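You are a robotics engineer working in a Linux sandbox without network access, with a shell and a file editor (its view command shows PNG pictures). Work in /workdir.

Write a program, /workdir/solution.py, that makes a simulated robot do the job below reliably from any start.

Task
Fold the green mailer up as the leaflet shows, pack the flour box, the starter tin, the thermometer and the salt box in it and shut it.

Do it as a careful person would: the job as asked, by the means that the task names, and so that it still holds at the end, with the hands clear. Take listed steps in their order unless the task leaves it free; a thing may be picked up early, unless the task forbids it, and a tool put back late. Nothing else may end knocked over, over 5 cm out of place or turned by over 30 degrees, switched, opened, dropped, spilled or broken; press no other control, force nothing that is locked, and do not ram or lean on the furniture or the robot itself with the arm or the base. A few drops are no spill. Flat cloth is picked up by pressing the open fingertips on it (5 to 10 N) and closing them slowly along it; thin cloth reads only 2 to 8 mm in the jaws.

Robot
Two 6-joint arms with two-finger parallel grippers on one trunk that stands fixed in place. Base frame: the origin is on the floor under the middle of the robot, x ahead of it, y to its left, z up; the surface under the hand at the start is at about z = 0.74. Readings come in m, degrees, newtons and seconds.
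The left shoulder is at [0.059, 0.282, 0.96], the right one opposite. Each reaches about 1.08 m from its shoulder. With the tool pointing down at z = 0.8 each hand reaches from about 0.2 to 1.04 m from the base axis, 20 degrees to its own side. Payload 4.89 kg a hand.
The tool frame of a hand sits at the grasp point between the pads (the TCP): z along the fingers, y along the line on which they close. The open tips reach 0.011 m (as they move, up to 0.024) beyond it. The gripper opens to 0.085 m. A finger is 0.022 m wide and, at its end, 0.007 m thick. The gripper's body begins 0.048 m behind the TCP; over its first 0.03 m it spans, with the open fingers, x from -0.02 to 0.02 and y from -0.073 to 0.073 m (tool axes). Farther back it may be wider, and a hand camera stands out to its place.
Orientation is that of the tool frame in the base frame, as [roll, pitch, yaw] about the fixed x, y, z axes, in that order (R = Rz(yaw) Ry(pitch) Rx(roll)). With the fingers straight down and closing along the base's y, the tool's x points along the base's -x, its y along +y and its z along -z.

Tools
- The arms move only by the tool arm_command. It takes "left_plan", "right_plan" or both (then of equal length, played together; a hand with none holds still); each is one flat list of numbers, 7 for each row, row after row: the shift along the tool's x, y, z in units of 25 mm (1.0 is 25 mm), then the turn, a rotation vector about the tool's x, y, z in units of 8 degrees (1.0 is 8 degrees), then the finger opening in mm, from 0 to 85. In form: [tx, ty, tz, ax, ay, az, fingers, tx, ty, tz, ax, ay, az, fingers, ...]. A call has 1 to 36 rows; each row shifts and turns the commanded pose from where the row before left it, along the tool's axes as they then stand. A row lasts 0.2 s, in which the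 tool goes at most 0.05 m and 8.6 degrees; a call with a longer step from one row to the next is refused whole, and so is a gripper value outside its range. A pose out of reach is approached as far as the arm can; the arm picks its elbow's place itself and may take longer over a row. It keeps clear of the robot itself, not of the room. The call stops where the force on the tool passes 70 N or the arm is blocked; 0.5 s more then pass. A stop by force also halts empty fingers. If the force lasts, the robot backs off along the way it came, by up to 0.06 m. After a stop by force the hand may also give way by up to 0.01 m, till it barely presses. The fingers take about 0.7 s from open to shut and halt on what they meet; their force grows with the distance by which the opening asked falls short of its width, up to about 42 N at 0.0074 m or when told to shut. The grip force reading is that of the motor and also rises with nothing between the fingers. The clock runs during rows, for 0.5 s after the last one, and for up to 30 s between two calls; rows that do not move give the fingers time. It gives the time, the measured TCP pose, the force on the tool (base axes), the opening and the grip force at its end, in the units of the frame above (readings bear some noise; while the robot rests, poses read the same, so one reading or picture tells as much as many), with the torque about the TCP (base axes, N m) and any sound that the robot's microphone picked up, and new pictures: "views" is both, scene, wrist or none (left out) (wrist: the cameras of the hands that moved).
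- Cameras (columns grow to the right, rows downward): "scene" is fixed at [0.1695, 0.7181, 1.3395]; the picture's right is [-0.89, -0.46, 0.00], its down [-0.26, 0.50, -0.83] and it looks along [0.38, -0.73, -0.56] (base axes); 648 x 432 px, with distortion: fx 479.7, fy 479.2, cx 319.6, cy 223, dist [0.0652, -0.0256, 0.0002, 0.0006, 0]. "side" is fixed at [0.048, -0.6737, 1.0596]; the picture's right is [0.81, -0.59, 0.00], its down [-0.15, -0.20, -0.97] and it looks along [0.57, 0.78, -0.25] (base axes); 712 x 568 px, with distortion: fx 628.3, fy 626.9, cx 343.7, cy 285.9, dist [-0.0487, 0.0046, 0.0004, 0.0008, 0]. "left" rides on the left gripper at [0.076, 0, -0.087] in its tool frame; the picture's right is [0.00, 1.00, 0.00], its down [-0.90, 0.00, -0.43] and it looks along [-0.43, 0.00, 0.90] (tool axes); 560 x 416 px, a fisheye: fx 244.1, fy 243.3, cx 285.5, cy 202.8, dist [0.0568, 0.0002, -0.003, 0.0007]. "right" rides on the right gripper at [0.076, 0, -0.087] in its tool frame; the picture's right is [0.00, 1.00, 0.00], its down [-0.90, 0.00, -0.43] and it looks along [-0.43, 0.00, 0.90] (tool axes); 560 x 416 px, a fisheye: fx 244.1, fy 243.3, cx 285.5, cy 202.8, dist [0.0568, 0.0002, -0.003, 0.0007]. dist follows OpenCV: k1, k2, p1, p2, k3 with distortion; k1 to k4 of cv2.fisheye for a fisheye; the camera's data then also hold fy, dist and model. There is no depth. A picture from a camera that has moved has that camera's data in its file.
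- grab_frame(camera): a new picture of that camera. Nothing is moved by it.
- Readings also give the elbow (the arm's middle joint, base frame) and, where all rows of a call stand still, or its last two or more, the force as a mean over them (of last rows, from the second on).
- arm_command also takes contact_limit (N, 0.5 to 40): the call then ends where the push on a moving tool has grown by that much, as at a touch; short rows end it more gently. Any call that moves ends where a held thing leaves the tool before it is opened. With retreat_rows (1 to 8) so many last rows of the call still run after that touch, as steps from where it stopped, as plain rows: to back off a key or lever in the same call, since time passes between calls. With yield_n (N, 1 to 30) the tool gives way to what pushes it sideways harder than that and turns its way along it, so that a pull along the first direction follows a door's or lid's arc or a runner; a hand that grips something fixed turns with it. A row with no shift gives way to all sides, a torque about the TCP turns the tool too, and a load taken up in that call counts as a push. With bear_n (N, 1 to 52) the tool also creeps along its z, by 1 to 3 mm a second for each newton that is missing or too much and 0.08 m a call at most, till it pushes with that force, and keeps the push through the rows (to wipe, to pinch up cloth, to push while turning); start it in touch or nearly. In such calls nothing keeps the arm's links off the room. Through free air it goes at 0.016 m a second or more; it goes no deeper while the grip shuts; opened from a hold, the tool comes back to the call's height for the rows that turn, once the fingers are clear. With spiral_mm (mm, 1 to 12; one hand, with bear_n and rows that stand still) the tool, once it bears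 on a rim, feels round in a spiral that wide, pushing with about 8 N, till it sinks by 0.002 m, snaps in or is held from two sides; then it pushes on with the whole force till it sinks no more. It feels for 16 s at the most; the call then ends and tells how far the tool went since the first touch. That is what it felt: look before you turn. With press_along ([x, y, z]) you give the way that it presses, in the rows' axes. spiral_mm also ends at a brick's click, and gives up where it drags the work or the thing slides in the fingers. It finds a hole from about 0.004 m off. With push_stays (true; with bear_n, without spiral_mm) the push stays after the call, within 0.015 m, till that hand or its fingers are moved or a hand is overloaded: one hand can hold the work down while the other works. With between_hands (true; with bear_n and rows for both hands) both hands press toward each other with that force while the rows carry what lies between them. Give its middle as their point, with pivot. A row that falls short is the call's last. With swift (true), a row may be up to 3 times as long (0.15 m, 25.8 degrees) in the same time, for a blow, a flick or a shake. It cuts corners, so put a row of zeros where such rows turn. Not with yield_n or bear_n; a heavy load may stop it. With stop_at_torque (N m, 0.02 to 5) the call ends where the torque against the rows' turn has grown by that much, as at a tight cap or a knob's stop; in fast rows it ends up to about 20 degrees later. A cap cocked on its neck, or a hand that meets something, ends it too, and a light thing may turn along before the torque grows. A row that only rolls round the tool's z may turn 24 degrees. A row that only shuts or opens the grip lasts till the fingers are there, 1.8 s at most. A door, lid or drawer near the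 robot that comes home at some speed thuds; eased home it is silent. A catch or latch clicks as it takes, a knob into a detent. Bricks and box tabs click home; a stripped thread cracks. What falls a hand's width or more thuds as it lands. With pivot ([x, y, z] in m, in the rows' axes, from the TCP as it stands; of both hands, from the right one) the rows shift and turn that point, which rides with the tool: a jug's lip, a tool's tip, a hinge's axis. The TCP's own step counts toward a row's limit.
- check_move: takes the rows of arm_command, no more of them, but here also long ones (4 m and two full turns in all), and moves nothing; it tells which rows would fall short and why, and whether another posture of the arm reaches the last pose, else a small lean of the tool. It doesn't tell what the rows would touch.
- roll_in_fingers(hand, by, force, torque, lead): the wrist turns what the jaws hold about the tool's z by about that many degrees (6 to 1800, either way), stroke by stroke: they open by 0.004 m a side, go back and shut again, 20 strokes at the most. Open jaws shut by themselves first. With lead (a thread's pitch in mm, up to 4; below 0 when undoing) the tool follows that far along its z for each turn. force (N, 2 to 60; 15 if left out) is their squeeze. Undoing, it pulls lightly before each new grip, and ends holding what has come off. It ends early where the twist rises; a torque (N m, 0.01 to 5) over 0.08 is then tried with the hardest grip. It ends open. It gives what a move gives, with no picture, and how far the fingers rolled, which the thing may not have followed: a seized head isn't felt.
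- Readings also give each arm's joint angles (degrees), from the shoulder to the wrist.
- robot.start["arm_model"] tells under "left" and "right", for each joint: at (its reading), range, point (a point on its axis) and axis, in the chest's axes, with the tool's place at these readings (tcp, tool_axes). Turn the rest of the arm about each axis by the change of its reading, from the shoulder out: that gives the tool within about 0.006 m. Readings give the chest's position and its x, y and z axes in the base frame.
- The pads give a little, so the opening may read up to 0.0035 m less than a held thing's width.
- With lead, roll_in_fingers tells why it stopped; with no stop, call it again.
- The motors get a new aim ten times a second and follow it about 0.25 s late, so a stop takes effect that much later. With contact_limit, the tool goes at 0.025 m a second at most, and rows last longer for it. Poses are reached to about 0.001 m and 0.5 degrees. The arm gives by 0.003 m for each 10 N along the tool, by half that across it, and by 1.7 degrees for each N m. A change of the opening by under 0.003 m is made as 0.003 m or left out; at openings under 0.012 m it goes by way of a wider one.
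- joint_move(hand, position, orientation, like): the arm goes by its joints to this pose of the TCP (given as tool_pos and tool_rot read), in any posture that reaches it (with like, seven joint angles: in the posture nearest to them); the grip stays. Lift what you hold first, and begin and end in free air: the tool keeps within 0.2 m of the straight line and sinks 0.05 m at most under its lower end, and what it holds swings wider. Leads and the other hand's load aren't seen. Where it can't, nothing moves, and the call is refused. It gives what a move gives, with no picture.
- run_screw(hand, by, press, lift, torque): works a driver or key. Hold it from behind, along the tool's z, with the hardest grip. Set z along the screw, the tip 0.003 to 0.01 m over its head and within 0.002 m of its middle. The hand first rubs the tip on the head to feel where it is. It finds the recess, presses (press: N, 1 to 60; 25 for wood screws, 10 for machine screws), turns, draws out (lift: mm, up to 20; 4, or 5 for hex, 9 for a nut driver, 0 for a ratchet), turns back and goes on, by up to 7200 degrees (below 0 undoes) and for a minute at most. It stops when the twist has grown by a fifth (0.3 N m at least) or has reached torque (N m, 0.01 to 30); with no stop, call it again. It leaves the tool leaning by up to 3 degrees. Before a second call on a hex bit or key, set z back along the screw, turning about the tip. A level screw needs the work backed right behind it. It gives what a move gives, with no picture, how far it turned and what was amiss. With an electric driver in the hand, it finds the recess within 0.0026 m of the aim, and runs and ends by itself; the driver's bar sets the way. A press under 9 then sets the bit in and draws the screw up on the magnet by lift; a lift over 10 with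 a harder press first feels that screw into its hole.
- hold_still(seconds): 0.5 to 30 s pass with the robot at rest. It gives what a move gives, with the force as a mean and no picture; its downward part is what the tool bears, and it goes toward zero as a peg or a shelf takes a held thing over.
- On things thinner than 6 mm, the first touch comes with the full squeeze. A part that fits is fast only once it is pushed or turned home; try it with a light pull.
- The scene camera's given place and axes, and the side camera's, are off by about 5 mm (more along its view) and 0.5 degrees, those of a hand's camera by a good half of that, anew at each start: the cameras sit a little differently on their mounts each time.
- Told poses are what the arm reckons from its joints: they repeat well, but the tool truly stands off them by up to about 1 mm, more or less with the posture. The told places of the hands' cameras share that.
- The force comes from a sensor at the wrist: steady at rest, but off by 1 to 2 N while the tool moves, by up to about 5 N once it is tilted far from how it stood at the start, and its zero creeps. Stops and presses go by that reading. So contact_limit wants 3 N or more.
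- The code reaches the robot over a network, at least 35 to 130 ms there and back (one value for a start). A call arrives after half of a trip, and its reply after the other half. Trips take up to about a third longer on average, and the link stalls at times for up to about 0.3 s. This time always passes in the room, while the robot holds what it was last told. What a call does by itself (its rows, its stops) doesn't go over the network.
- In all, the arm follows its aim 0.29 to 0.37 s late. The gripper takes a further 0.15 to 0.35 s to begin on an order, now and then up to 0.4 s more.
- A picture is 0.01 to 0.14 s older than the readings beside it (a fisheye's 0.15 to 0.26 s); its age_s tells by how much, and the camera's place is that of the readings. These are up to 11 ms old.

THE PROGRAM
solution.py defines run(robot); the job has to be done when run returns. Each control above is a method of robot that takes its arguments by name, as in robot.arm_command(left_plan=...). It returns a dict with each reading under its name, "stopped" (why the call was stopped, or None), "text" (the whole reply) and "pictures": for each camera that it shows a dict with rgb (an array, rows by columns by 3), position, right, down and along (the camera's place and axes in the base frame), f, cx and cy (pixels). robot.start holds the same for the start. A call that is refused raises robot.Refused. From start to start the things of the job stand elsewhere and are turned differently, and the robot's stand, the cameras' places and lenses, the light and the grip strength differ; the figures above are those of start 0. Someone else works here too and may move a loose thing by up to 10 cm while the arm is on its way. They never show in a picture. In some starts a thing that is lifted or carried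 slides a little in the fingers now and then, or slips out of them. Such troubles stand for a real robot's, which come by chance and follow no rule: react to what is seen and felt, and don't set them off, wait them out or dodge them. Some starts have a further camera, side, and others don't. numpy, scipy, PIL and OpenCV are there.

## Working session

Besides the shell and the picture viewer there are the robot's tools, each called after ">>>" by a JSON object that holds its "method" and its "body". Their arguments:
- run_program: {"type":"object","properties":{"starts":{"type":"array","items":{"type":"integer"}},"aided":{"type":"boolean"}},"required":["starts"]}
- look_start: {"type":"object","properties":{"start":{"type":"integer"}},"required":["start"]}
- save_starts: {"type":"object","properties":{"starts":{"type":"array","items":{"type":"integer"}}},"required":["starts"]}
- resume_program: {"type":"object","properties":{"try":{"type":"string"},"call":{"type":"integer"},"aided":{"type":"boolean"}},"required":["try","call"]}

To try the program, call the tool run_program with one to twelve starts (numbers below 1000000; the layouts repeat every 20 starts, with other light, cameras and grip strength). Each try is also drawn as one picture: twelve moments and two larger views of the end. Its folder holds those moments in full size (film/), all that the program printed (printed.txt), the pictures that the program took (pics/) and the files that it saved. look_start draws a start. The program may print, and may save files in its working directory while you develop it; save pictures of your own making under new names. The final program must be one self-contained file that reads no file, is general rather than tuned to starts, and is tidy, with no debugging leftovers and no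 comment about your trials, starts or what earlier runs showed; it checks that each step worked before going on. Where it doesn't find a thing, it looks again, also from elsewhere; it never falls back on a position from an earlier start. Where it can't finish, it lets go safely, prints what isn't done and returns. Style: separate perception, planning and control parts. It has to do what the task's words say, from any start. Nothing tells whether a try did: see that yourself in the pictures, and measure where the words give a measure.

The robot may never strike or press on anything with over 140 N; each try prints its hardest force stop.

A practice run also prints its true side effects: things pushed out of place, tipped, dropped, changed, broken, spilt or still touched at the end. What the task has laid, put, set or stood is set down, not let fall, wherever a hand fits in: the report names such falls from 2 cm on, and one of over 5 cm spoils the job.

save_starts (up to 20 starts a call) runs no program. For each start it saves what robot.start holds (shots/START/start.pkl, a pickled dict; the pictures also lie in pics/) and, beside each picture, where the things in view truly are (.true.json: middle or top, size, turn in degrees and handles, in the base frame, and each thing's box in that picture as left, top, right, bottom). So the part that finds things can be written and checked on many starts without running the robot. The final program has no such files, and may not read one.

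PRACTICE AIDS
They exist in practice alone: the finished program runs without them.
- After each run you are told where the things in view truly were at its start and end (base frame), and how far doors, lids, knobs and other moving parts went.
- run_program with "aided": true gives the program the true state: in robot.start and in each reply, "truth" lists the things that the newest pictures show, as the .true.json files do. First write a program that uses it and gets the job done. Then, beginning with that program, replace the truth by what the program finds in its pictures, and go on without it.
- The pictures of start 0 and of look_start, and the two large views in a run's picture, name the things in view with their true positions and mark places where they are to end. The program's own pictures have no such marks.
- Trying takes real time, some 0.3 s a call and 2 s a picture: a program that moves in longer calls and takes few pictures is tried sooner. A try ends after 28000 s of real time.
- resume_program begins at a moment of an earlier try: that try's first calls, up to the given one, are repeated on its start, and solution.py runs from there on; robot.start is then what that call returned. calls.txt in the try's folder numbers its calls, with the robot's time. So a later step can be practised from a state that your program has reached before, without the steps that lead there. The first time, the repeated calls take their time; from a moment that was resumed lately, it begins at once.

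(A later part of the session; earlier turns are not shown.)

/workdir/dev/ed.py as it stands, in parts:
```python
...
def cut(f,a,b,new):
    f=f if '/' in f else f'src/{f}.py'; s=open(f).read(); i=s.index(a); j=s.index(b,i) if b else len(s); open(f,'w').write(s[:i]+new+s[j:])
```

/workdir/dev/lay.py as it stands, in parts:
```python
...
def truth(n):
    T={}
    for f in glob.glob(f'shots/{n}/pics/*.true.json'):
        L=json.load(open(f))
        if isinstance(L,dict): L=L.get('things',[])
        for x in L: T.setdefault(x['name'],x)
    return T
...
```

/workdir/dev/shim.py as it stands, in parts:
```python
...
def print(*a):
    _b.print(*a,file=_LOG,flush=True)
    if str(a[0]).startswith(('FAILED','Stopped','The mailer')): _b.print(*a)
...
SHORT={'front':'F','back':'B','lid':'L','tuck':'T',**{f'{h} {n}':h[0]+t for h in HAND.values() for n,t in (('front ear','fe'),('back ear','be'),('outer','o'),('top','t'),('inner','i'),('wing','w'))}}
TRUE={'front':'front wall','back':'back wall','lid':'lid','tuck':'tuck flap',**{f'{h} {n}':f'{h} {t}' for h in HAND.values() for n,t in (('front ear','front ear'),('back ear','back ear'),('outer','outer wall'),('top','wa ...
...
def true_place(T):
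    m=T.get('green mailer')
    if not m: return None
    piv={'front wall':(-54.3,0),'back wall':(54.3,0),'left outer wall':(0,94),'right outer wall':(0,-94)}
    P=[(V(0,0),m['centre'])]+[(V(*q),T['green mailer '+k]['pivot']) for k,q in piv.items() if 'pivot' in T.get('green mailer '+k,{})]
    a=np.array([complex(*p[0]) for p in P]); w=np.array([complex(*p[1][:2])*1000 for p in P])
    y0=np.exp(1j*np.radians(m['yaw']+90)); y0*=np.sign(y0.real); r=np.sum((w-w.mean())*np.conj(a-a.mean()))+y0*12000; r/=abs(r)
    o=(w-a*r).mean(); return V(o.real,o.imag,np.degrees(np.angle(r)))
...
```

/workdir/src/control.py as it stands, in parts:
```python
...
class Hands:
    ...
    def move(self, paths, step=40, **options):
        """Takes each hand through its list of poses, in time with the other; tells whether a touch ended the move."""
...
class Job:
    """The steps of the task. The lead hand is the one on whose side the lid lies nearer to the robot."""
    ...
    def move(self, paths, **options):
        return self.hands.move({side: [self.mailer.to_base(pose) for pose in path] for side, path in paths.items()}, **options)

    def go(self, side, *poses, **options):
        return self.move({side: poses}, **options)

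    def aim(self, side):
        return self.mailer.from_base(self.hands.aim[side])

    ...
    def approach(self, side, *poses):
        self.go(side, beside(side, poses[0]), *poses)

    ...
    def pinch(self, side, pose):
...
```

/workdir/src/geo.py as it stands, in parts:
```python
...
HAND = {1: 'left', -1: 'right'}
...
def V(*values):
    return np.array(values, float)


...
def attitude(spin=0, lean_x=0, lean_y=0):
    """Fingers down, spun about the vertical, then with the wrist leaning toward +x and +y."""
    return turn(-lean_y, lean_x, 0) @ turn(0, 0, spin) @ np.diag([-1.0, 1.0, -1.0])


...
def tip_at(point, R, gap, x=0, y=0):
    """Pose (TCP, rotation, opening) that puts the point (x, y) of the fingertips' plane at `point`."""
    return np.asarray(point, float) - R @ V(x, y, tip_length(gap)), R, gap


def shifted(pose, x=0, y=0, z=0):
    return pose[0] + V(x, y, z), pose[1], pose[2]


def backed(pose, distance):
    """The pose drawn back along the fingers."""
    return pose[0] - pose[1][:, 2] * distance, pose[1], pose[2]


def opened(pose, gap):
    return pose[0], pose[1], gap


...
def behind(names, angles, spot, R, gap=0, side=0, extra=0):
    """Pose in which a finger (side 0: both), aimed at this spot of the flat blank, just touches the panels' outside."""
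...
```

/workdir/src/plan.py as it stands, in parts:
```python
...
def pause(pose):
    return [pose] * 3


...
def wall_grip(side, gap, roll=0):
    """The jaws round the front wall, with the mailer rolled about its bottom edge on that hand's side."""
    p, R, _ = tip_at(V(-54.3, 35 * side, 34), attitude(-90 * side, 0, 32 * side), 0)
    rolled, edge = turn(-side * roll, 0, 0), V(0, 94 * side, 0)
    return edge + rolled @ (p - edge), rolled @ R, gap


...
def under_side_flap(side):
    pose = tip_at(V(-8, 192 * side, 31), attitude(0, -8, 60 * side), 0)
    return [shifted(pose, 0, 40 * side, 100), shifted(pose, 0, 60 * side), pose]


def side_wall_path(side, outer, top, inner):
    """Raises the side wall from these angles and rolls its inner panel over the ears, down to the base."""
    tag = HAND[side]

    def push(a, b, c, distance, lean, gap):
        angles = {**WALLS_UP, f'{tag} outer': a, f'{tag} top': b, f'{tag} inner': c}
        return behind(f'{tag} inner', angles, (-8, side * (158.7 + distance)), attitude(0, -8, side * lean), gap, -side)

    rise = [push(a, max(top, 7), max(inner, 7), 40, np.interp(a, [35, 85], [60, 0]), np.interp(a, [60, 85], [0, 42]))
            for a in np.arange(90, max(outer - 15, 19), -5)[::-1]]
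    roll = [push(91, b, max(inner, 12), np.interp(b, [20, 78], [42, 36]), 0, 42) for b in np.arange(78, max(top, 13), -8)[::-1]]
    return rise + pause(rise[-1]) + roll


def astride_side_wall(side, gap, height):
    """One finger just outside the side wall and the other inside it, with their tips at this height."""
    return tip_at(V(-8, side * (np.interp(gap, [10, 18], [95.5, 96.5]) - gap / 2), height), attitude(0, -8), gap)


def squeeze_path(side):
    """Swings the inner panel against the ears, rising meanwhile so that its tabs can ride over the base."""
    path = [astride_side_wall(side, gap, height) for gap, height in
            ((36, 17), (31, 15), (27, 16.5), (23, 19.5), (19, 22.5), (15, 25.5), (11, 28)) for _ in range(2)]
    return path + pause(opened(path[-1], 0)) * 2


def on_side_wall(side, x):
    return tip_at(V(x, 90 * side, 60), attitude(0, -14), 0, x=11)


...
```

View /workdir/runs/044_start9/film.png

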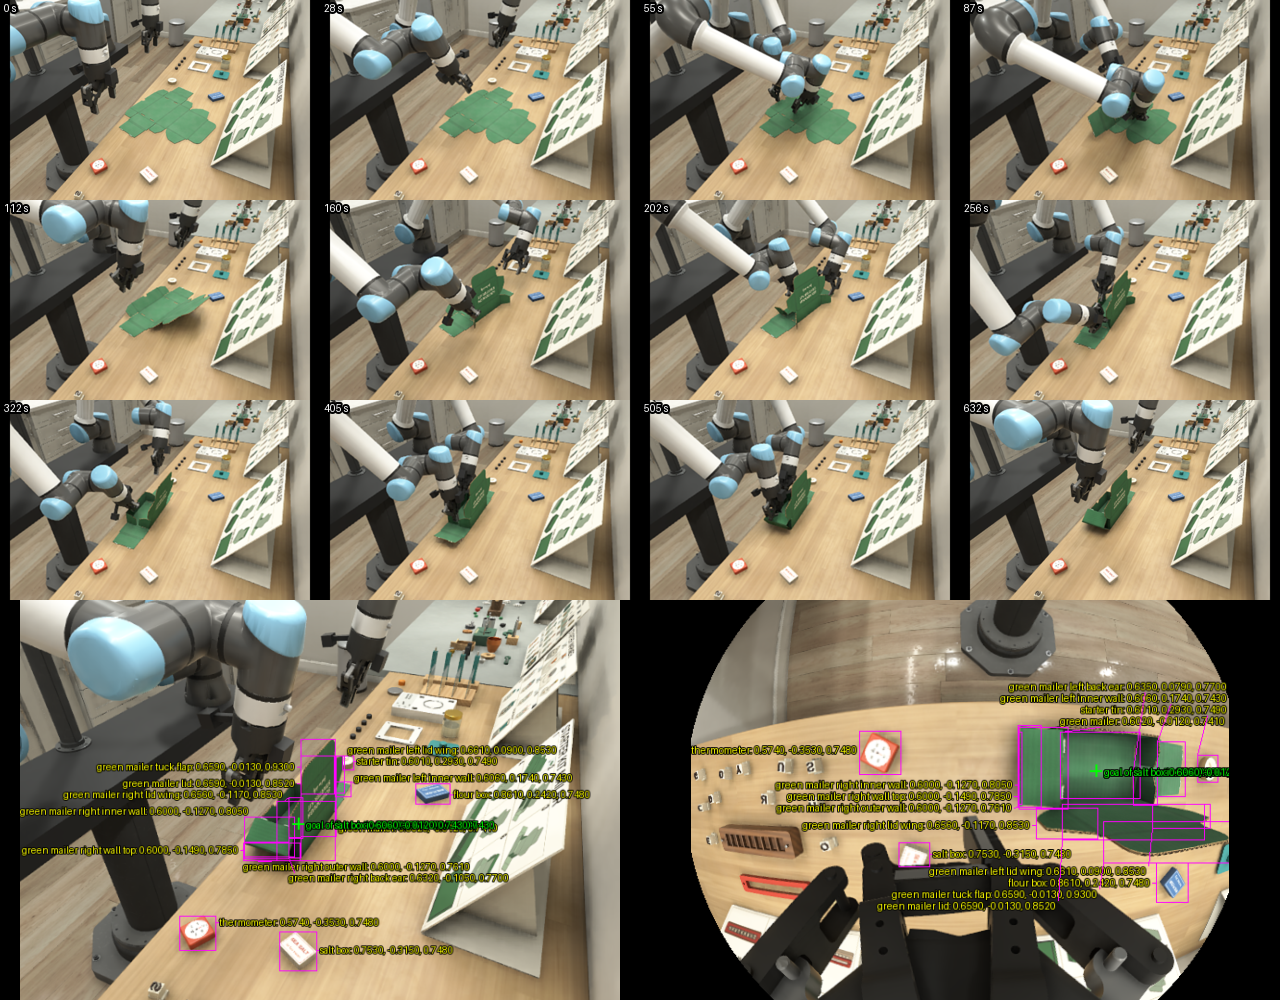

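```bash
cd /workdir && ./lg 044_start9 186 222 | sed 's/  */ /g'; echo; grep -n "roll_side" runs/044_start0/log.txt; 
```

```text
[186] r [ -10.3 -252.9 143.5] F[-1.2 1.6 1.2] g0.0
[187] l [-53.1 61.9 65.6] F[-1. -0.1 1.4] g2.9 r [ -10. -273.2 43.6] F[-0.4 1.8 0.7] g0.0
[188] r [ -10.5 -213.2 43.2] F[-1. 0.6 0.9] g0.0
[189] l [-52.4 48.5 56.6] F[-0.6 1.2 0.3] g2.9
[190] r [-10.6 -74.9 85.4] F[-0.8 -1.6 2.5] g42.0
[191] r [-10.5 -76. 44.5] F[-0.2 -1.6 0.9] g42.4
[192] r [-10.5 -91.9 49.7] F[ 1.7 -5.4 -7.7] g9.7
[193] r [-10. -90.9 39.9] F[-1.4 -4.7 10.2] g9.1
[194] r [-11.5 -90.6 42.2] F[0.3 0.7 0.4] g30.4
[195] r [ -1.7 -90.2 105.9] F[-1.3 -1.1 -0.6] g0.0
[196] r [ -1.4 -90. 92.2] F[-0.5 -0.4 0.2] g0.0
[197] r [ -1.6 -90. 92.3] F[-1. -0.6 0.1] g0.0
[198] r [-22.9 -90.7 92.2] F[ 0.7 -0.7 0.5] g0.0
[199] r [-23. -90.1 91.8] F[-0.5 -0.8 -1.1] g0.0
[200] r [ 19.8 -90.7 92.1] F[-0.4 -0.6 -1.1] g0.0
[201] r [ 19.4 -90.2 92.1] F[-0.8 -1. -1.2] g0.0
[202] r [ 10. -90.7 130. ] F[-0.2 0.7 -1.7] g0.0
[203] l [-52.3 48.1 56.3] F[-0.5 0.4 0.2] g26.0
[204] l [-52.5 95.6 131.4] F[-0.6 0. -0.1] g26.0
[205] l [ 30.4 215.7 251.5] F[-0.1 0.2 -0.6] g19.9 r [ 30.1 -215.7 250.5] F[-0.2 -0.1 0.6] g19.9
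LOOK [208] t485 q [0.81] at 603.0 -14.0 -0.1 err [-0.3 0.5] -0.3 | F=92/90 B=90 lfe=80/81 lbe=80/84 rfe=90/86 rbe=90/86 ro=51/49 rt=30/31 ri=65/73
DO [208] roll_side_wall -1
[209] l [-53.1 71.7 94.4] F[-0.6 1.2 0.5] g44.1
[210] l [-53. 47.7 55.9] F[-0.5 0.7 0.6] g44.1
[211] l [-53. 47.7 56. ] F[-0.4 0.9 0.5] g2.9
[214] r [ -17.2 -185.4 122.2] F[-0.1 1.8 1. ] g0.0
[215] r [ -9.8 -84.8 59.7] F[0.9 1.5 5.8] g46.4
[216] stopped in row 3 (right hand): the held thing left the tool; the comma
[216] r [-11.1 -80.8 68.4] F[0.7 0.1 2.4] g45.2
[217] l [-53.3 48.2 56.2] F[0.3 2.6 3.7] g2.9 r [ -9.3 -77.4 49.8] F[ 1.8 -5.7 12.8] g50.0
[218] r [-10.7 -90.4 53.3] F[-1.3 -0.1 3.4] g35.2
[219] r [-11.4 -90.7 51.3] F[-0.3 0.5 -0.5] g35.2
[220] r [-11.4 -90.9 51.4] F[-0.1 -1.2 -0.4] g35.2
FAILED [220] roll_side_wall: the side wall does not fold flat
[221] l [-53.8 48. 56. ] F[-0.8 0.2 -0.4] g26.0
[222] l [-54.2 95.8 130.3] F[-0.6 -0.1 -0.4] g26.0

139:DO [158] roll_side_wall -1
162:DO [182] roll_side_wall 1
```

```bash
cd /workdir && python3 - <<'E'
import glob,re,os
for d in sorted(glob.glob('runs/04[3-4]*')):
    if not os.path.exists(d+'/log.txt'): continue
    L=[l.rstrip() for l in open(d+'/log.txt') if 'STATE' not in l]
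    for i,l in enumerate(L):
        if l.startswith('DO') and 'roll_side' in l:
            S=[re.sub(r'\s+',' ',x.strip()) for x in L[i+1:i+24] if x.startswith('     [')]
            k=next((j for j,x in enumerate(S) if ' l [' in x and ' r [' in x),None)
            if k is None or k+7>=len(S): print(d[5:],l,'-'); continue
            print(d[5:],l.split()[-1],' | '.join(x.split(' ',2)[2] for x in S[k+5:k+8]))
E
```

```text
043_start1 1 [-12. 90.1 50.9] F[ 0.7 -4. -5.6] g9.6 | [-10.9 89.1 43.1] F[ 0.8 -3.2 17.6] g9.2 | [-11.9 90.1 43.1] F[ 0.7 -0.5 0.1] g30.4
043_start1 -1 [ -9.3 -90.8 51.5] F[-0.4 -2.5 -6.2] g9.6 | [ -8.6 -90.5 42.3] F[-1. -0.2 16.4] g9.2 | [ -9.4 -91.1 43.4] F[-1. -0.4 0.4] g30.0
043_start13 -1 [-11.5 -90.4 51.1] F[-0.6 -0.3 -5.7] g9.2 | [-10.7 -90.4 45.9] F[-4.3 -0.5 24.9] g9.2 | [-11.8 -90.5 42.5] F[-0.4 -0.5 1.1] g30.1
043_start13 1 [-10.8 90.1 52. ] F[ 0.9 -2.1 -5.8] g9.2 | [-10.2 89.6 44.9] F[-0.9 -0.8 20.3] g9.2 | [-11.1 90.3 44.1] F[0.3 0. 0.5] g30.1
043_start25 -1 [-10.9 -90.1 50.9] F[ 0.5 1.8 -4.3] g9.6 | [-10.4 -89.5 42.5] F[-2.4 0.4 19.6] g9.2 | [-11.3 -90.1 41.5] F[ 1. -1.2 0.1] g30.4
043_start25 1 [-9.7 90.7 51.7] F[ 0.7 0.6 -4.7] g9.6 | [-9.4 89.9 44.9] F[-5. 3.8 22.1] g9.6 | [-9.3 90.1 43. ] F[0.3 0.4 0.3] g30.4
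043_start28 -1 [-12.3 -91.5 51.6] F[-0.3 1.7 -4.5] g9.6 | [-11.4 -90.5 43.6] F[-2.7 -0. 18.7] g9.6 | [-12.1 -91. 42.4] F[-0.2 0.4 0.6] g30.4
043_start28 1 [-11.3 90.3 51.8] F[ 0.9 -3.8 -4.9] g9.6 | [-11.1 89.7 44.2] F[-5.5 -2. 21. ] g9.1 | [-11.2 90.6 43. ] F[0.6 0.4 0.3] g30.4
043_start3 -1 [-11.6 -90.1 51. ] F[ 0.5 1. -7.8] g9.2 | [-11.5 -89.6 43.9] F[-0.8 0.3 17.9] g9.2 | [-11.9 -90.3 43.2] F[ 0.3 -0.3 -0.8] g30.0
043_start3 1 [-9.2 90.2 51.5] F[ 0.1 -3.9 -6.4] g9.2 | [-8.6 89.6 43.9] F[-1.9 -4. 16.4] g9.2 | [-9.4 90.4 43.8] F[0.3 0.1 0.1] g30.0
043_start32 -1 [-10.4 -89.9 50.4] F[-1.2 2. 0.5] g9.3 | [ -9.8 -89.5 47.7] F[-4.5 -2.3 33. ] g9.3 | [-11.1 -89.9 40.7] F[ 0.4 -0.1 1.2] g30.1
043_start32 1 [-10.3 89.5 51.3] F[-0.4 1.4 -3.5] g9.3 | [-10.1 89.2 46.5] F[-4.1 3.6 28.3] g9.3 | [-10.8 89.7 42. ] F[-0.4 1.2 0.6] g30.1
044_start0 -1 [-11.7 -90. 51. ] F[-0.5 0.9 -7.1] g9.2 | [-11.5 -89.2 43.7] F[-2.2 2.3 19.2] g9.2 | [-12.4 -89.4 42.5] F[-0.3 -0.7 -0.7] g30.0
044_start0 1 [-10.1 90.7 49.8] F[ 1.4 -0. -6.9] g9.2 | [-9.2 90.4 41.8] F[ 0.4 -1. 16.4] g9.2 | [-10.7 90.7 41.6] F[ 0.5 -0.1 -0.3] g30.0
044_start11 1 [-11. 91.1 51.9] F[ 1.8 1. -6.3] g9.7 | [-10.7 90.9 43.3] F[-0.3 0.4 17.2] g9.2 | [-11.9 91.9 43.3] F[ 0.6 -0.3 -0.4] g30.0
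044_start11 -1 [-10.8 -90.3 52.4] F[ 0. 3.4 -4.9] g9.7 | [ -9.6 -89.9 44.1] F[-3.4 1.2 18.2] g9.2 | [-10.4 -90.3 44.2] F[-0.2 1.1 1.1] g30.5
044_start2 1 [-11.5 90.9 50.8] F[-0. -0.1 -2.3] g9.2 | [-10.4 90.7 44.9] F[-5.1 3.9 25.8] g9.5 | [-11.5 90.4 41.2] F[-0.3 0. 0.2] g30.3
044_start2 -1 [-11.4 -89.5 50.3] F[-0.2 2.5 -4.2] g9.5 | [-11.1 -88.9 42.3] F[-3.7 2.6 19.8] g9.2 | [-11.8 -90.4 41.3] F[-0.1 0.1 0.7] g30.3
044_start33 -1 [-11.2 -89.8 50.9] F[ 0.3 0.2 -6.9] g9.2 | [-10.6 -89.2 43.3] F[-2.2 1.1 17.7] g9.2 | [-10.9 -89.6 42.9] F[-0.2 -1. -0.6] g30.0
044_start33 1 [-9.1 91.1 51.3] F[ 0.9 -0.3 -7.6] g9.2 | [-8.5 90.4 42.7] F[ 0.1 0.5 17. ] g9.2 | [-9.3 90.9 43.3] F[0.7 0.8 0.7] g30.0
044_start4 1 [-11.8 90.6 50.7] F[ 0.3 -1.6 -4.5] g9.6 | [-11.3 89.9 43.3] F[-2.1 -1.2 20.1] g9.2 | [-11.9 90.6 42.3] F[0.3 0.2 0. ] g30.4
044_start4 -1 [-10.2 -90.5 50. ] F[ 0.4 1.6 -5.3] g9.6 | [-10.2 -89.8 42. ] F[-2.6 1.3 19.4] g9.2 | [-10.9 -90.9 41.8] F[ 0.7 -0. -0.2] g30.4
044_start9 -1 [-11. -87.8 52.9] F[-0.9 6.7 -0.7] g3.2 | [-11.1 -87.5 52.7] F[-0.4 6.1 0.3] g3.2 | [-11.3 -88.2 52.5] F[-0.4 6.3 0.1] g3.2
044_start9 -1 [-10.5 -91.9 49.7] F[ 1.7 -5.4 -7.7] g9.7 | [-10. -90.9 39.9] F[-1.4 -4.7 10.2] g9.1 | [-11.5 -90.6 42.2] F[0.3 0.7 0.4] g30.4
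044_start9 -1 [-54.2 95.8 130.3] F[-0.6 -0.1 -0.4] g26.0 | [-11.3 -90.8 51.3] F[-0.3 -1. -0.4] g35.2 | [-21.7 -90.7 126.9] F[ 0.5 -1.5 -1.1] g35.2
044_start9 -1 [-54.2 95.2 130.6] F[-1.1 0.4 -0.4] g26.0 | [-11.2 -90.8 50.7] F[-0.4 -1.2 0. ] g35.2 | [-23.1 -90.5 127.9] F[ 0.2 -1.5 -1.3] g35.2
```

```bash
cd /workdir && cat > dev/mkres.py <<'E'
#!/usr/bin/env python3
# mkres.py RUN CALL [extra.py...] : dev build that resumes at the LOOK with this call number
import sys,glob,subprocess
run,call=sys.argv[1],int(sys.argv[2])
l=next(x for x in open(glob.glob(f'runs/{run}*')[0]+'/log.txt') if x.strip().startswith(f'STATE {call} '))
s=l.strip().split(' ',2)[2]
open('tmp/res.py','w').write(f'RESUME=dict({s},call={call})\n'+''.join(open(f).read() for f in sys.argv[3:]))
subprocess.run(['./mk','dev','tmp/res.py'])
E
cat > dev/probe.py <<'E'
def probe(job,tag='',cams=('scene',)):
    spy=job.hands.robot; spy.truth={}
    for c in cams: spy.grab_frame(camera=c)
    A=[f"{v}={t['now']:.0f}" for k,v in SHORT.items() for t in [spy.truth.get('green mailer '+TRUE[k],{})] if 'now' in t]
    p=true_place(spy.truth); m=job.mailer; r=job.hands.reply
    err='' if p is None else f"true-est {(V(p[0]-m.place['x'],p[1]-m.place['y'],0)@m.axes)[:2]} {p[2]-m.place['yaw']:.1f} tilt {spy.truth['green mailer'].get('tilt')}"
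    print(f'NOTE [{spy.n}] {tag}',' '.join(A),err,'grip',r['left_gripper_force'],r['right_gripper_force'])
E
cat > dev/x1.py <<'E'
def roll_side_wall(self, side):
    tag = HAND[side]
    angles = [self.mailer.angles[f'{tag} {name}'] for name in ('outer', 'top', 'inner')]
    path = side_wall_path(side, *angles)
    self.pinch(-side, wall_grip(-side, 44))
    *way_in, under = under_side_flap(side)
    self.approach(side, way_in[0])
    self.move({-side: [wall_grip(-side, 0, roll) for roll in (5, 10, 14)], side: way_in})
    probe(self,'rolled')
    self.go(side, under)
    self.go(-side, *(wall_grip(-side, 0, roll) for roll in (10, 5, 0)))
    self.go(side, *path[:-5]); probe(self,'mid')
    self.go(side, *path[-5:]); probe(self,'roll end')
    self.go(side, astride_side_wall(side, 42, 58), astride_side_wall(side, 42, 40), step=5); probe(self,'40')
    self.go(side, astride_side_wall(side, 42, 22), step=5); probe(self,'22')
    P=squeeze_path(side)
    for i in range(0,14,2):
        self.go(side,*P[i:i+2]); probe(self,f'gap {P[i][2]}')
    self.go(side,*P[14:]); probe(self,'shut')
    shut = self.aim(side)
    for z in (6,12,18,24):
        self.go(side, shifted(shut, z=-z), step=2); probe(self,f'down {z}')
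    self.go(side, shifted(shut, z=-10), *pause(opened(shifted(shut, z=-10), 30))); probe(self,'open')
    raise SystemExit
Job.roll_side_wall=roll_side_wall
_run2=run
def run(robot):
    try: _run2(robot)
    except SystemExit: pass
E
python3 dev/mkres.py 044_start9 180 dev/probe.py dev/x1.py; tail -c 300 tmp/res.py
```

```text
elf.go(side, shifted(shut, z=-z), step=2); probe(self,f'down {z}')
    self.go(side, shifted(shut, z=-10), *pause(opened(shifted(shut, z=-10), 30))); probe(self,'open')
    raise SystemExit
Job.roll_side_wall=roll_side_wall
_run2=run
def run(robot):
    try: _run2(robot)
    except SystemExit: pass
```

>>> {"method": "resume_program", "body": {"try": "044_start9", "call": 180, "aided": true}}

```text
start 9: the program ran to its end; ended at 469 s after 48 calls; force stops 0; side effects: starter kit front is still touched; starter kit right inner is still touched; picture: runs/045_start9/film.png
truly, at the start (base frame, m): green mailer middle [0.635, 0.044, 0.741], turned -107.0 degrees; flour box middle [0.861, 0.242, 0.748], turned -133.0 degrees; green mailer inside top [0.639, 0.043, 0.743], turned -107.0 degrees; starter tin middle [0.601, 0.293, 0.749], turned -132.0 degrees; thermometer middle [0.574, -0.353, 0.748], turned -30.0 degrees; salt box middle [0.753, -0.315, 0.748], turned -24.0 degrees; green mailer left front ear middle [0.59, 0.177, 0.741], turned to -0.0 degrees (shut 90.0, open 0.0); green mailer front wall middle [0.556, 0.068, 0.741], turned to 0.0 degrees (shut 90.0, open 0.0); green mailer left outer wall middle [0.671, 0.161, 0.741], turned to -0.0 degrees (shut 90.0, open 0.0); green mailer right inner wall middle [0.579, -0.134, 0.741], turned to 0.0 degrees (shut 90.0, open 0.0); green mailer left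 wall top middle [0.681, 0.192, 0.741], turned to 0.0 degrees (shut 90.0, open 0.0); green mailer left inner wall middle [0.69, 0.222, 0.741], turned to 0.0 degrees (shut 90.0, open 0.0); green mailer right wall top middle [0.589, -0.104, 0.741], turned to 0.0 degrees (shut 90.0, open 0.0); letter s block middle [0.587, -0.47, 0.753], turned -82.0 degrees; letter h block middle [0.652, -0.475, 0.753], turned -87.0 degrees; green mailer right outer wall middle [0.598, -0.073, 0.741], turned to -0.0 degrees (shut 90.0, open 0.0)
truly, at the end (base frame, m): green mailer middle [0.603, -0.015, 0.742], turned -90.0 degrees; flour box middle [0.861, 0.242, 0.748], turned -133.0 degrees; green mailer inside top [0.607, -0.015, 0.744], turned -90.0 degrees; starter tin middle [0.601, 0.293, 0.749], turned -132.0 degrees; thermometer middle [0.574, -0.353, 0.748], turned -30.0 degrees; salt box middle [0.753, -0.315, 0.748], turned -24.0 degrees; green mailer right inner wall middle [0.603, -0.095, 0.779], turned to 115.4 degrees (shut 90.0, open 0.0); green mailer right outer wall middle [0.603, -0.108, 0.772], turned to 89.2 degrees (shut 90.0, open 0.0); green mailer right front ear middle [0.573, -0.105, 0.771], turned to 89.4 degrees (shut 90.0, open 0.0); green mailer right wall top middle [0.603, -0.106, 0.804], turned to 47.0 degrees (shut 90.0, open 0.0); green mailer right back ear middle [0.634, -0.104, 0.771], turned to 89.4 degrees (shut 90.0, open 0.0); green mailer left front ear middle [0.572, 0.079, 0.769], turned to 80.8 degrees (shut 90.0, open 0.0); green mailer front wall middle [0.549, -0.015, 0.771], turned to 89.7 degrees (shut 90.0, open 0.0); green mailer left back ear middle [0.633, 0.078, 0.769], turned to 84.2 degrees (shut 90.0, open 0.0); green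 mailer right lid wing middle [0.658, -0.117, 0.854], turned to 1.2 degrees (shut 90.0, open 0.0); green mailer left outer wall middle [0.602, 0.108, 0.742], turned to 0.9 degrees (shut 90.0, open 0.0)
truly, parts that move: green mailer left front ear turns from 90 (shut) to 0 (open) degrees: -0 at the start, -67.6 to 145 on the way, 80.8 at the end; green mailer front wall turns from 90 (shut) to 0 (open) degrees: 0 at the start, 0 to 159.3 on the way, 89.7 at the end; green mailer left outer wall turns from 90 (shut) to 0 (open) degrees: -0 at the start, -0 to 12.3 on the way, 0.9 at the end; green mailer right inner wall turns from 90 (shut) to 0 (open) degrees: 0 at the start, 0 to 139.2 on the way, 115.4 at the end; green mailer left wall top turns from 90 (shut) to 0 (open) degrees: 0 at the start, -0.8 to 1.2 on the way, 1.2 at the end; green mailer left inner wall turns from 90 (shut) to 0 (open) degrees: 0 at the start, 0 to 0.9 on the way, 0.5 at the end; green mailer right wall top turns from 90 (shut) to 0 (open) degrees: 0 at the start, 0 to 60.3 on the way, 47 at the end; green mailer right outer wall turns from 90 (shut) to 0 (open) degrees: -0 at the start, -0.1 to 90.5 on the way, 89.2 at the end
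```

```bash
cd /workdir && grep -A0 "NOTE\|FAILED\|LOOK" runs/045_start9/log.txt | sed 's/  */ /g; s/F=.*rbe=[0-9]*//' | cut -c1-200; grep -B1 "NOTE" runs/045_start9/log.txt | grep -v "NOTE\|--" | sed 's/  */ /g'
```

```text
LOOK [184] t419 q [0.78] at 600.7 -12.5 0.1 err [-0.3 2.5] 0.1 | /84 ro=10 ri=0/17
--
NOTE [192] rolled F=90 B=90 L=1 lfe=81 lbe=84 lo=12 lt=1 lw=0 rt=0 ri=17 true-est [2.2 1. ] 0.2 tilt 14 grip 27.4 25.1
--
NOTE [196] mid  ro=90 rt=14 ri=39 rw=1 true-est [ 1.6 -1.4] 0.1 tilt 0 grip 27.1 0.0
--
NOTE [198] roll end  ro=90 rt=17 ri=80 rw=1 true-est [ 2.4 -1.1] -0.0 tilt 0 grip 27.3 0.1
--
NOTE [200] 40  ro=90 rt=16 ri=110 rw=1 true-est [ 2.1 -1.9] 0.2 tilt 0 grip 27.6 0.2
--
NOTE [202] 22  ro=89 rt=13 ri=126 rw=1 true-est [ 2.3 -1.2] -0.1 tilt 0 grip 27.1 1.7
--
NOTE [204] gap 36  ro=90 rt=12 ri=136 rw=1 true-est [ 2.3 -1.2] -0.1 tilt 0 grip 27.2 1.6
--
NOTE [206] gap 31  ro=90 rt=13 ri=139 rw=1 true-est [ 2.3 -1.2] -0.1 tilt 0 grip 27.2 1.6
--
NOTE [208] gap 27  ro=90 rt=18 ri=137 rw=1 true-est [ 2.1 -2.5] 0.1 tilt 0 grip 27.4 4.3
--
NOTE [210] gap 23  ro=90 rt=27 ri=132 rw=1 true-est [ 2.1 -2.2] 0.1 tilt 0 grip 27.4 0.7
--
NOTE [212] gap 19  ro=90 rt=30 ri=132 rw=1 true-est [ 2.4 -3. ] -0.0 tilt 1 grip 26.4 4.5
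--
NOTE [214] gap 15  ro=90 rt=38 ri=129 rw=1 true-est [ 2.4 -3.2] -0.0 tilt 2 grip 27.1 6.8
--
NOTE [216] gap 11  ro=90 rt=45 ri=127 rw=1 true-est [ 2.4 -3.5] -0.1 tilt 2 grip 27.3 11.5
--
NOTE [218] shut  ro=90 rt=58 ri=122 rw=1 true-est [ 2.4 -2.2] -0.0 tilt 2 grip 26.8 30.5
--
NOTE [220] down 6  ro=90 rt=58 ri=121 rw=1 true-est [ 2.1 -1.5] 0.1 tilt 1 grip 27.3 29.8
--
NOTE [222] down 12  ro=90 rt=59 ri=120 rw=1 true-est [ 1.6 -0.9] 0.2 tilt 0 grip 27.8 29.9
--
NOTE [224] down 18  ro=90 rt=60 ri=120 rw=1 true-est [ 1.6 -0.7] 0.2 tilt 0 grip 27.7 30.2
--
NOTE [226] down 24  ro=90 rt=60 ri=119 rw=1 true-est [ 1.6 -0.7] 0.2 tilt 0 grip 27.5 29.3
--
NOTE [228] open  ro=89 rt=47 ri=115 rw=1 true-est [ 2.1 -2.2] 0.1 tilt 1 grip 27.0 1.1
 [191] l [-52.7 62.7 65.8] F[-1.1 0.1 1.3] g2.9 r [ -9.8 -273.4 43.1] F[-1.2 1.1 0.7] g0.0
 [195] r [-10.8 -84.9 116.5] F[ 1.2 -2.5 1. ] g42.0
 [197] r [-10.8 -74.2 85.9] F[ 0.3 -1.3 1.7] g42.0
 [199] r [-11.2 -75.8 63.1] F[-0. -0.7 1.1] g42.0
 [201] r [-10.4 -75.8 44.4] F[ 0.5 -1. 1.3] g42.4
 [203] r [-10.2 -79.1 40.3] F[ 0.3 -1.1 0.5] g35.2
 [205] r [-10.4 -81.2 39. ] F[ 0.4 -0.2 1.7] g30.8
 [207] r [-10.5 -83.2 39.9] F[-0.2 1.3 -0.5] g27.9
 [209] r [-10.8 -85. 43.8] F[-0.3 0.3 -0.4] g23.9
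 [211] r [-10.9 -87.1 46.2] F[ 0.1 1.9 -1.5] g21.3
 [213] r [-10.6 -88.7 49.1] F[ 1.2 0.3 -4.6] g17.3
 [215] r [-10.7 -90.6 51.3] F[ 1.4 -0.8 -4.9] g14.1
 [217] r [-10.9 -90.9 50.5] F[ 1. -3.9 -6.3] g9.1
 [219] r [-10.7 -91.1 46.3] F[-0.2 -2. -0.1] g9.1
 [221] r [-10.6 -91. 43.5] F[-0.8 -3.8 7.8] g9.1
 [223] r [-10.7 -90.9 43.4] F[-3.8 -5.9 20.4] g9.1
 [225] r [-10.7 -90.9 43.1] F[-8.4 -5.8 33.5] g9.1
 [227] r [-11.1 -89.7 42.2] F[0.3 0.2 0.2] g30.0
```

```bash
cd /workdir && python3 dev/mkres.py 044_start9 158 dev/probe.py dev/x1.py; cat > nt <<'E'
#!/bin/bash
# ./nt RUN : probe notes with the preceding move
python3 - $1 <<'P'
import sys,glob,re
for d in sorted(glob.glob(f'runs/{sys.argv[1]}*')):
    last=''
    for l in open(d+'/log.txt'):
        l=re.sub(r'\s+',' ',l.strip())
        if re.match(r'\[\d+\] [lr] \[',l): last=l.split(' ',1)[1]
        elif l.startswith('NOTE'): print(re.sub(r' (F|B|L|T|[lr][fb]e|[lr]w)=\S+','',l[5:]) if len(sys.argv)<3 and 'shut_' not in d and not glob.glob('tmp/all') else l[5:],'|',last)
        elif l.startswith(('FAILED','LOOK','DO','Stopped')) or 'heard' in l or 'stopped' in l: print(l[:200])
P
E
chmod +x nt
```

```text
(no output)
```

>>> {"method": "resume_program", "body": {"try": "044_start9", "call": 158, "aided": true}}

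```text
start 9: the program ran to its end; ended at 416 s after 48 calls; force stops 0; side effects: starter kit front is still touched; picture: runs/046_start9/film.png
truly, at the start (base frame, m): green mailer middle [0.635, 0.044, 0.741], turned -107.0 degrees; flour box middle [0.861, 0.242, 0.748], turned -133.0 degrees; green mailer inside top [0.639, 0.043, 0.743], turned -107.0 degrees; starter tin middle [0.601, 0.293, 0.749], turned -132.0 degrees; thermometer middle [0.574, -0.353, 0.748], turned -30.0 degrees; salt box middle [0.753, -0.315, 0.748], turned -24.0 degrees; green mailer left front ear middle [0.59, 0.177, 0.741], turned to -0.0 degrees (shut 90.0, open 0.0); green mailer front wall middle [0.556, 0.068, 0.741], turned to 0.0 degrees (shut 90.0, open 0.0); green mailer left outer wall middle [0.671, 0.161, 0.741], turned to -0.0 degrees (shut 90.0, open 0.0); green mailer right inner wall middle [0.579, -0.134, 0.741], turned to 0.0 degrees (shut 90.0, open 0.0); green mailer left wall top middle [0.681, 0.192, 0.741], turned to 0.0 degrees (shut 90.0, open 0.0); green mailer left inner wall middle [0.69, 0.222, 0.741], turned to 0.0 degrees (shut 90.0, open 0.0); green mailer right wall top middle [0.589, -0.104, 0.741], turned to 0.0 degrees (shut 90.0, open 0.0); letter s block middle [0.587, -0.47, 0.753], turned -82.0 degrees; letter h block middle [0.652, -0.475, 0.753], turned -87.0 degrees; green mailer right outer wall middle [0.598, -0.073, 0.741], turned to -0.0 degrees (shut 90.0, open 0.0)
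truly, at the end (base frame, m): green mailer middle [0.6, -0.011, 0.742], turned -90.0 degrees; flour box middle [0.861, 0.242, 0.748], turned -133.0 degrees; green mailer inside top [0.604, -0.011, 0.743], turned -90.0 degrees; starter tin middle [0.601, 0.293, 0.749], turned -132.0 degrees; thermometer middle [0.574, -0.353, 0.748], turned -30.0 degrees; salt box middle [0.753, -0.315, 0.748], turned -24.0 degrees; green mailer right front ear middle [0.57, -0.103, 0.769], turned to 85.4 degrees (shut 90.0, open 0.0); green mailer right back ear middle [0.63, -0.104, 0.769], turned to 84.0 degrees (shut 90.0, open 0.0); green mailer right outer wall middle [0.6, -0.134, 0.743], turned to 3.2 degrees (shut 90.0, open 0.0); green mailer front wall middle [0.546, -0.011, 0.77], turned to 90.3 degrees (shut 90.0, open 0.0); green mailer left front ear middle [0.57, 0.083, 0.769], turned to 80.9 degrees (shut 90.0, open 0.0); green mailer right wall top middle [0.6, -0.166, 0.745], turned to 0.1 degrees (shut 90.0, open 0.0); green mailer right inner wall middle [0.6, -0.196, 0.755], turned to 16.5 degrees (shut 90.0, open 0.0); green mailer right lid wing middle [0.651, -0.115, 0.853], turned to 1.2 degrees (shut 90.0, open 0.0); green mailer left back ear middle [0.631, 0.081, 0.769], turned to 84.3 degrees (shut 90.0, open 0.0); green mailer left outer wall middle [0.601, 0.111, 0.742], turned to 0.1 degrees (shut 90.0, open 0.0)
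truly, parts that move: green mailer left front ear turns from 90 (shut) to 0 (open) degrees: -0 at the start, -67.6 to 145 on the way, 80.9 at the end; green mailer front wall turns from 90 (shut) to 0 (open) degrees: 0 at the start, 0 to 159.3 on the way, 90.3 at the end; green mailer left outer wall turns from 90 (shut) to 0 (open) degrees: -0 at the start, -0 to 5.1 on the way, 0.1 at the end; green mailer right inner wall turns from 90 (shut) to 0 (open) degrees: 0 at the start, -0.1 to 19.7 on the way, 16.5 at the end; green mailer left wall top turns from 90 (shut) to 0 (open) degrees: 0 at the start, -0.8 to 0.6 on the way, 0.6 at the end; green mailer left inner wall turns from 90 (shut) to 0 (open) degrees: 0 at the start, 0 to 0.9 on the way, 0.5 at the end; green mailer right wall top turns from 90 (shut) to 0 (open) degrees: 0 at the start, 0 to 13.1 on the way, 0.1 at the end; green mailer right outer wall turns from 90 (shut) to 0 (open) degrees: -0 at the start, -0.1 to 3.2 on the way, 3.2 at the end
```

```bash
cd /workdir && ./nt 046
```

```text
LOOK [162] t363 q [0.82] at 598.7 -15.5 -0.7 err [-0.3 0.5] -0.7 | F=92 B=93 lfe=80 lbe=80/84 rfe=80 rbe=80/84
[170] rolled lo=5 lt=1 rt=0 ri=-0 true-est [2.2 3.5] 0.6 tilt 5 grip 27.4 25.6 | l [-53.1 62.4 65.3] F[-0.8 0.2 0.7] g2.9 r [ -10.1 -272. 43.4] F[-1.1 1.7 1.1] g0.0
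[174] mid lo=0 ro=3 true-est [3. 6.1] 0.5 tilt 0 grip 26.9 0.1 | r [-10.9 -84.7 116.2] F[-0.2 -1.3 0.2] g42.4
[176] roll end lo=0 ro=3 rt=0 true-est [3. 6.2] 0.5 tilt 0 grip 27.9 0.1 | r [-10.8 -74.1 85.6] F[-0.8 -0.6 -0.1] g42.4
[178] 40 lo=0 ro=3 rt=0 true-est [3. 6.1] 0.5 tilt 0 grip 27.8 0.2 | r [-10.9 -75.3 62.8] F[-0.5 -1.1 0.4] g42.0
[180] 22 ro=3 rt=0 ri=16 true-est [3.1 6.3] 0.5 tilt 0 grip 27.2 0.2 | r [-10.5 -75.1 45. ] F[ 0. -0.2 -0.1] g42.4
[182] gap 36 ro=3 rt=0 ri=16 true-est [3.1 6.3] 0.5 tilt 0 grip 27.2 0.1 | r [-10.4 -78.3 39.9] F[-0.5 -0.6 -0.5] g35.9
[184] gap 31 ro=3 rt=0 ri=16 true-est [3.1 6. ] 0.5 tilt 0 grip 27.0 0.1 | r [-10.8 -80.6 39.2] F[-0.3 0.3 -0.4] g31.2
[186] gap 27 ro=3 rt=0 ri=16 true-est [3.1 6. ] 0.5 tilt 0 grip 26.9 0.1 | r [-10.7 -82.9 40.2] F[-0.8 -0.1 -0.2] g27.2
[188] gap 23 lo=0 ro=3 rt=0 ri=16 true-est [3. 6.] 0.5 tilt 0 grip 27.7 0.0 | r [-11.1 -85.2 43.5] F[ 0.1 -0.2 -1. ] g23.2
[190] gap 19 lo=0 ro=3 rt=0 ri=16 true-est [3. 6.] 0.5 tilt 0 grip 27.1 0.1 | r [-10.3 -87.1 46.8] F[-0.5 -0.5 -0.4] g19.2
[192] gap 15 lo=0 ro=3 rt=0 ri=16 true-est [3. 6.] 0.5 tilt 0 grip 26.9 0.0 | r [-10.9 -88.2 50. ] F[-0.1 -0.9 -1. ] g15.2
[194] gap 11 lo=0 ro=3 rt=0 ri=16 true-est [3. 6.] 0.5 tilt 0 grip 27.4 0.0 | r [-10.3 -90. 52.2] F[-0.2 -0.3 -1.3] g11.2
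[196] shut lo=0 ro=3 rt=0 ri=16 true-est [3.1 4. ] 0.5 tilt 0 grip 27.5 27.5 | r [-10.8 -87.8 52.3] F[-0.2 6.3 -1.1] g3.2
[198] down 6 lo=0 ro=3 rt=0 ri=16 true-est [3.1 3.7] 0.5 tilt 0 grip 27.4 27.4 | r [-10.3 -87.5 51.8] F[-1.7 5.1 10.7] g3.2
[200] down 12 lo=0 ro=3 rt=0 ri=16 true-est [2.3 4.3] 0.7 tilt 0 grip 27.6 26.5 | r [ -9.7 -87.5 50.2] F[-0.5 5. 19.4] g3.2
[202] down 18 lo=0 ro=3 rt=0 ri=16 true-est [2. 4.3] 0.9 tilt 0 grip 27.7 26.6 | r [ -9.3 -87.2 49.1] F[-2.6 4.4 31.2] g3.2
[204] down 24 lo=0 ro=3 rt=0 ri=16 true-est [1.5 4.3] 0.9 tilt 0 grip 27.3 27.0 | r [ -8.9 -87.1 43.7] F[-2.5 4.7 32.4] g3.2
[206] open lo=0 ro=3 rt=0 ri=16 true-est [1.5 4.5] 0.6 tilt 0 grip 27.2 0.1 | r [-11.4 -90.2 42.1] F[ 0.4 -1.4 -0.4] g30.0
```

```bash
cd /workdir && cat dev/ed.py; cp -r src old/src_044; python3 - <<'E'
exec(open('dev/ed.py').read())
cut('plan','def side_wall_path','def astride_side_wall','''def side_wall_path(side, outer):
    """Raises the side flap from this angle, folds its narrow top strip flat, and takes the jaws round the wall."""
    tag = HAND[side]

    def push(a):
        panel, distance = ('inner', 199) if outer < 25 else ('outer', 143)
        angles = {f'{tag} outer': a, f'{tag} top': 7, f'{tag} inner': 7}
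        return behind(f'{tag} {panel}', angles, (-8, side * distance), attitude(0, -8, side * np.interp(a, [35, 85], [60, 35])), 0, -side)

    def over(y, z, lean=0, gap=0):
        return tip_at(V(-8, side * y, z), attitude(0, -8, side * lean), gap)

    rise = [push(a) for a in np.arange(90, max(outer - 15, 19), -5)[::-1]]
    press = [over(101, 64, 35), over(92, 65, 30), over(89, 62, 15), over(87, 56), *pause(over(87, 53)), over(87, 63)]
    return rise, press, [over(90, 63, 0, 24), over(95, 63, 0, 48), *pause(over(100, 63, 0, 68)), over(100, 24, 0, 68)]


''')
E
sed -n '/^def side_wall_path/,/^def on_side_wall/p' src/plan.py | tail -22
cat > dev/x1.py <<'E'
def roll_side_wall(self, side):
    tag = HAND[side]
    outer = self.mailer.angles[f'{tag} outer']
    rise, press, astride = side_wall_path(side, outer)
    self.pinch(-side, wall_grip(-side, 44))
    if outer<25:
        *way_in, under = under_side_flap(side)
        self.approach(side, way_in[0])
        self.move({-side: [wall_grip(-side, 0, roll) for roll in (5, 10, 14)], side: way_in})
        self.go(side, under)
        self.go(-side, *(wall_grip(-side, 0, roll) for roll in (10, 5, 0)))
    else:
        self.approach(side, *pause(backed(rise[0], 60)))
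    self.go(side, *rise); probe(self,'rise')
    for i,p in enumerate(press):
        if i not in (5,6): self.go(side,p,step=4); probe(self,f'press {i}')
    self.go(side,*astride[:-1]); probe(self,'wide')
    self.go(side,astride[-1],step=5); probe(self,'down')
    P=squeeze_path(side)[2:]
    P=[astride_side_wall(side,31,20)]*3+P
    self.go(side,*P[:3]); probe(self,'31'); P=P[3:]
    for i in range(0,12,4):
        self.go(side,*P[i:i+4]); probe(self,f'gap {P[i+3][2]}')
    self.go(side,*P[12:]); probe(self,'shut')
    shut = self.aim(side)
    self.go(side, shifted(shut, z=-18), step=2); probe(self,f'down')
    self.go(side, shifted(shut, z=-10), *pause(opened(shifted(shut, z=-10), 30)))
    self.go(side, backed(opened(shut, 30), 60), *pause(shifted(on_side_wall(side, -7), z=20)) * 2); probe(self,'free')
    top = on_side_wall(side, -7)
    self.go(side, shifted(top, z=6))
    self.go(side, shifted(top, z=-16), *pause(shifted(top, z=-16)), shifted(top, z=6), step=2); probe(self,'end')
    raise SystemExit
Job.roll_side_wall=roll_side_wall
_run2=run
def run(robot):
    try: _run2(robot)
    except SystemExit: pass
E
python3 dev/mkres.py 044_start9 180 dev/probe.py dev/x1.py
```

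```text
def sub(f,a,b):
    f=f if '/' in f else f'src/{f}.py'; s=open(f).read(); assert s.count(a)==1,(f,a,s.count(a)); open(f,'w').write(s.replace(a,b))
def cut(f,a,b,new):
    f=f if '/' in f else f'src/{f}.py'; s=open(f).read(); i=s.index(a); j=s.index(b,i) if b else len(s); open(f,'w').write(s[:i]+new+s[j:])

    def over(y, z, lean=0, gap=0):
        return tip_at(V(-8, side * y, z), attitude(0, -8, side * lean), gap)

    rise = [push(a) for a in np.arange(90, max(outer - 15, 19), -5)[::-1]]
    press = [over(101, 64, 35), over(92, 65, 30), over(89, 62, 15), over(87, 56), *pause(over(87, 53)), over(87, 63)]
    return rise, press, [over(90, 63, 0, 24), over(95, 63, 0, 48), *pause(over(100, 63, 0, 68)), over(100, 24, 0, 68)]


def astride_side_wall(side, gap, height):
    """One finger just outside the side wall and the other inside it, with their tips at this height."""
    return tip_at(V(-8, side * (np.interp(gap, [10, 18], [95.5, 96.5]) - gap / 2), height), attitude(0, -8), gap)


def squeeze_path(side):
    """Swings the inner panel against the ears, rising meanwhile so that its tabs can ride over the base."""
    path = [astride_side_wall(side, gap, height) for gap, height in
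            ((36, 17), (31, 15), (27, 16.5), (23, 19.5), (19, 22.5), (15, 25.5), (11, 28)) for _ in range(2)]
    return path + pause(opened(path[-1], 0)) * 2


def on_side_wall(side, x):
```

>>> {"method": "resume_program", "body": {"try": "044_start9", "call": 180, "aided": true}}

```text
start 9: the program ran to its end; ended at 480 s after 50 calls; force stops 0; side effects: starter kit front is still touched; picture: runs/047_start9/film.png
truly, at the start (base frame, m): green mailer middle [0.635, 0.044, 0.741], turned -107.0 degrees; flour box middle [0.861, 0.242, 0.748], turned -133.0 degrees; green mailer inside top [0.639, 0.043, 0.743], turned -107.0 degrees; starter tin middle [0.601, 0.293, 0.749], turned -132.0 degrees; thermometer middle [0.574, -0.353, 0.748], turned -30.0 degrees; salt box middle [0.753, -0.315, 0.748], turned -24.0 degrees; green mailer left front ear middle [0.59, 0.177, 0.741], turned to -0.0 degrees (shut 90.0, open 0.0); green mailer front wall middle [0.556, 0.068, 0.741], turned to 0.0 degrees (shut 90.0, open 0.0); green mailer left outer wall middle [0.671, 0.161, 0.741], turned to -0.0 degrees (shut 90.0, open 0.0); green mailer right inner wall middle [0.579, -0.134, 0.741], turned to 0.0 degrees (shut 90.0, open 0.0); green mailer left wall top middle [0.681, 0.192, 0.741], turned to 0.0 degrees (shut 90.0, open 0.0); green mailer left inner wall middle [0.69, 0.222, 0.741], turned to 0.0 degrees (shut 90.0, open 0.0); green mailer right wall top middle [0.589, -0.104, 0.741], turned to 0.0 degrees (shut 90.0, open 0.0); letter s block middle [0.587, -0.47, 0.753], turned -82.0 degrees; letter h block middle [0.652, -0.475, 0.753], turned -87.0 degrees; green mailer right outer wall middle [0.598, -0.073, 0.741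], turned to -0.0 degrees (shut 90.0, open 0.0)
truly, at the end (base frame, m): green mailer middle [0.601, -0.015, 0.742], turned -90.0 degrees; flour box middle [0.861, 0.242, 0.748], turned -133.0 degrees; green mailer inside top [0.605, -0.015, 0.743], turned -90.0 degrees; starter tin middle [0.601, 0.293, 0.749], turned -132.0 degrees; thermometer middle [0.574, -0.353, 0.748], turned -30.0 degrees; salt box middle [0.753, -0.315, 0.748], turned -24.0 degrees; green mailer right wall top middle [0.601, -0.105, 0.799], turned to 93.1 degrees (shut 90.0, open 0.0); green mailer left front ear middle [0.57, 0.079, 0.769], turned to 80.8 degrees (shut 90.0, open 0.0); green mailer front wall middle [0.547, -0.015, 0.77], turned to 89.7 degrees (shut 90.0, open 0.0); green mailer right inner wall middle [0.601, -0.101, 0.771], turned to 86.2 degrees (shut 90.0, open 0.0); green mailer right outer wall middle [0.601, -0.109, 0.771], turned to 89.5 degrees (shut 90.0, open 0.0); green mailer right lid wing middle [0.656, -0.118, 0.853], turned to 1.1 degrees (shut 90.0, open 0.0); green mailer right front ear middle [0.571, -0.105, 0.769], turned to 89.5 degrees (shut 90.0, open 0.0); green mailer right back ear middle [0.632, -0.105, 0.77], turned to 89.5 degrees (shut 90.0, open 0.0); green mailer left back ear middle [0.632, 0.077, 0.77], turned to 84.2 degrees (shut 90.0, open 0.0); green mailer left outer wall middle [0.601, 0.108, 0.742], turned to 0.7 degrees (shut 90.0, open 0.0)
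truly, parts that move: green mailer left front ear turns from 90 (shut) to 0 (open) degrees: -0 at the start, -0 to 80.9 on the way, 80.8 at the end; green mailer front wall turns from 90 (shut) to 0 (open) degrees: 0 at the start, 0 to 90 on the way, 89.7 at the end; green mailer left outer wall turns from 90 (shut) to 0 (open) degrees: -0 at the start, -0 to 12.4 on the way, 0.7 at the end; green mailer right inner wall turns from 90 (shut) to 0 (open) degrees: 0 at the start, 0 to 110.7 on the way, 86.2 at the end; green mailer left wall top turns from 90 (shut) to 0 (open) degrees: 0 at the start, 0 to 1.1 on the way, 1.1 at the end; green mailer left inner wall turns from 90 (shut) to 0 (open) degrees: 0 at the start, 0 to 0.5 on the way, 0.5 at the end; green mailer right wall top turns from 90 (shut) to 0 (open) degrees: 0 at the start, 0 to 93.1 on the way, 93.1 at the end; green mailer right outer wall turns from 90 (shut) to 0 (open) degrees: -0 at the start, -0 to 91.1 on the way, 89.5 at the end
```

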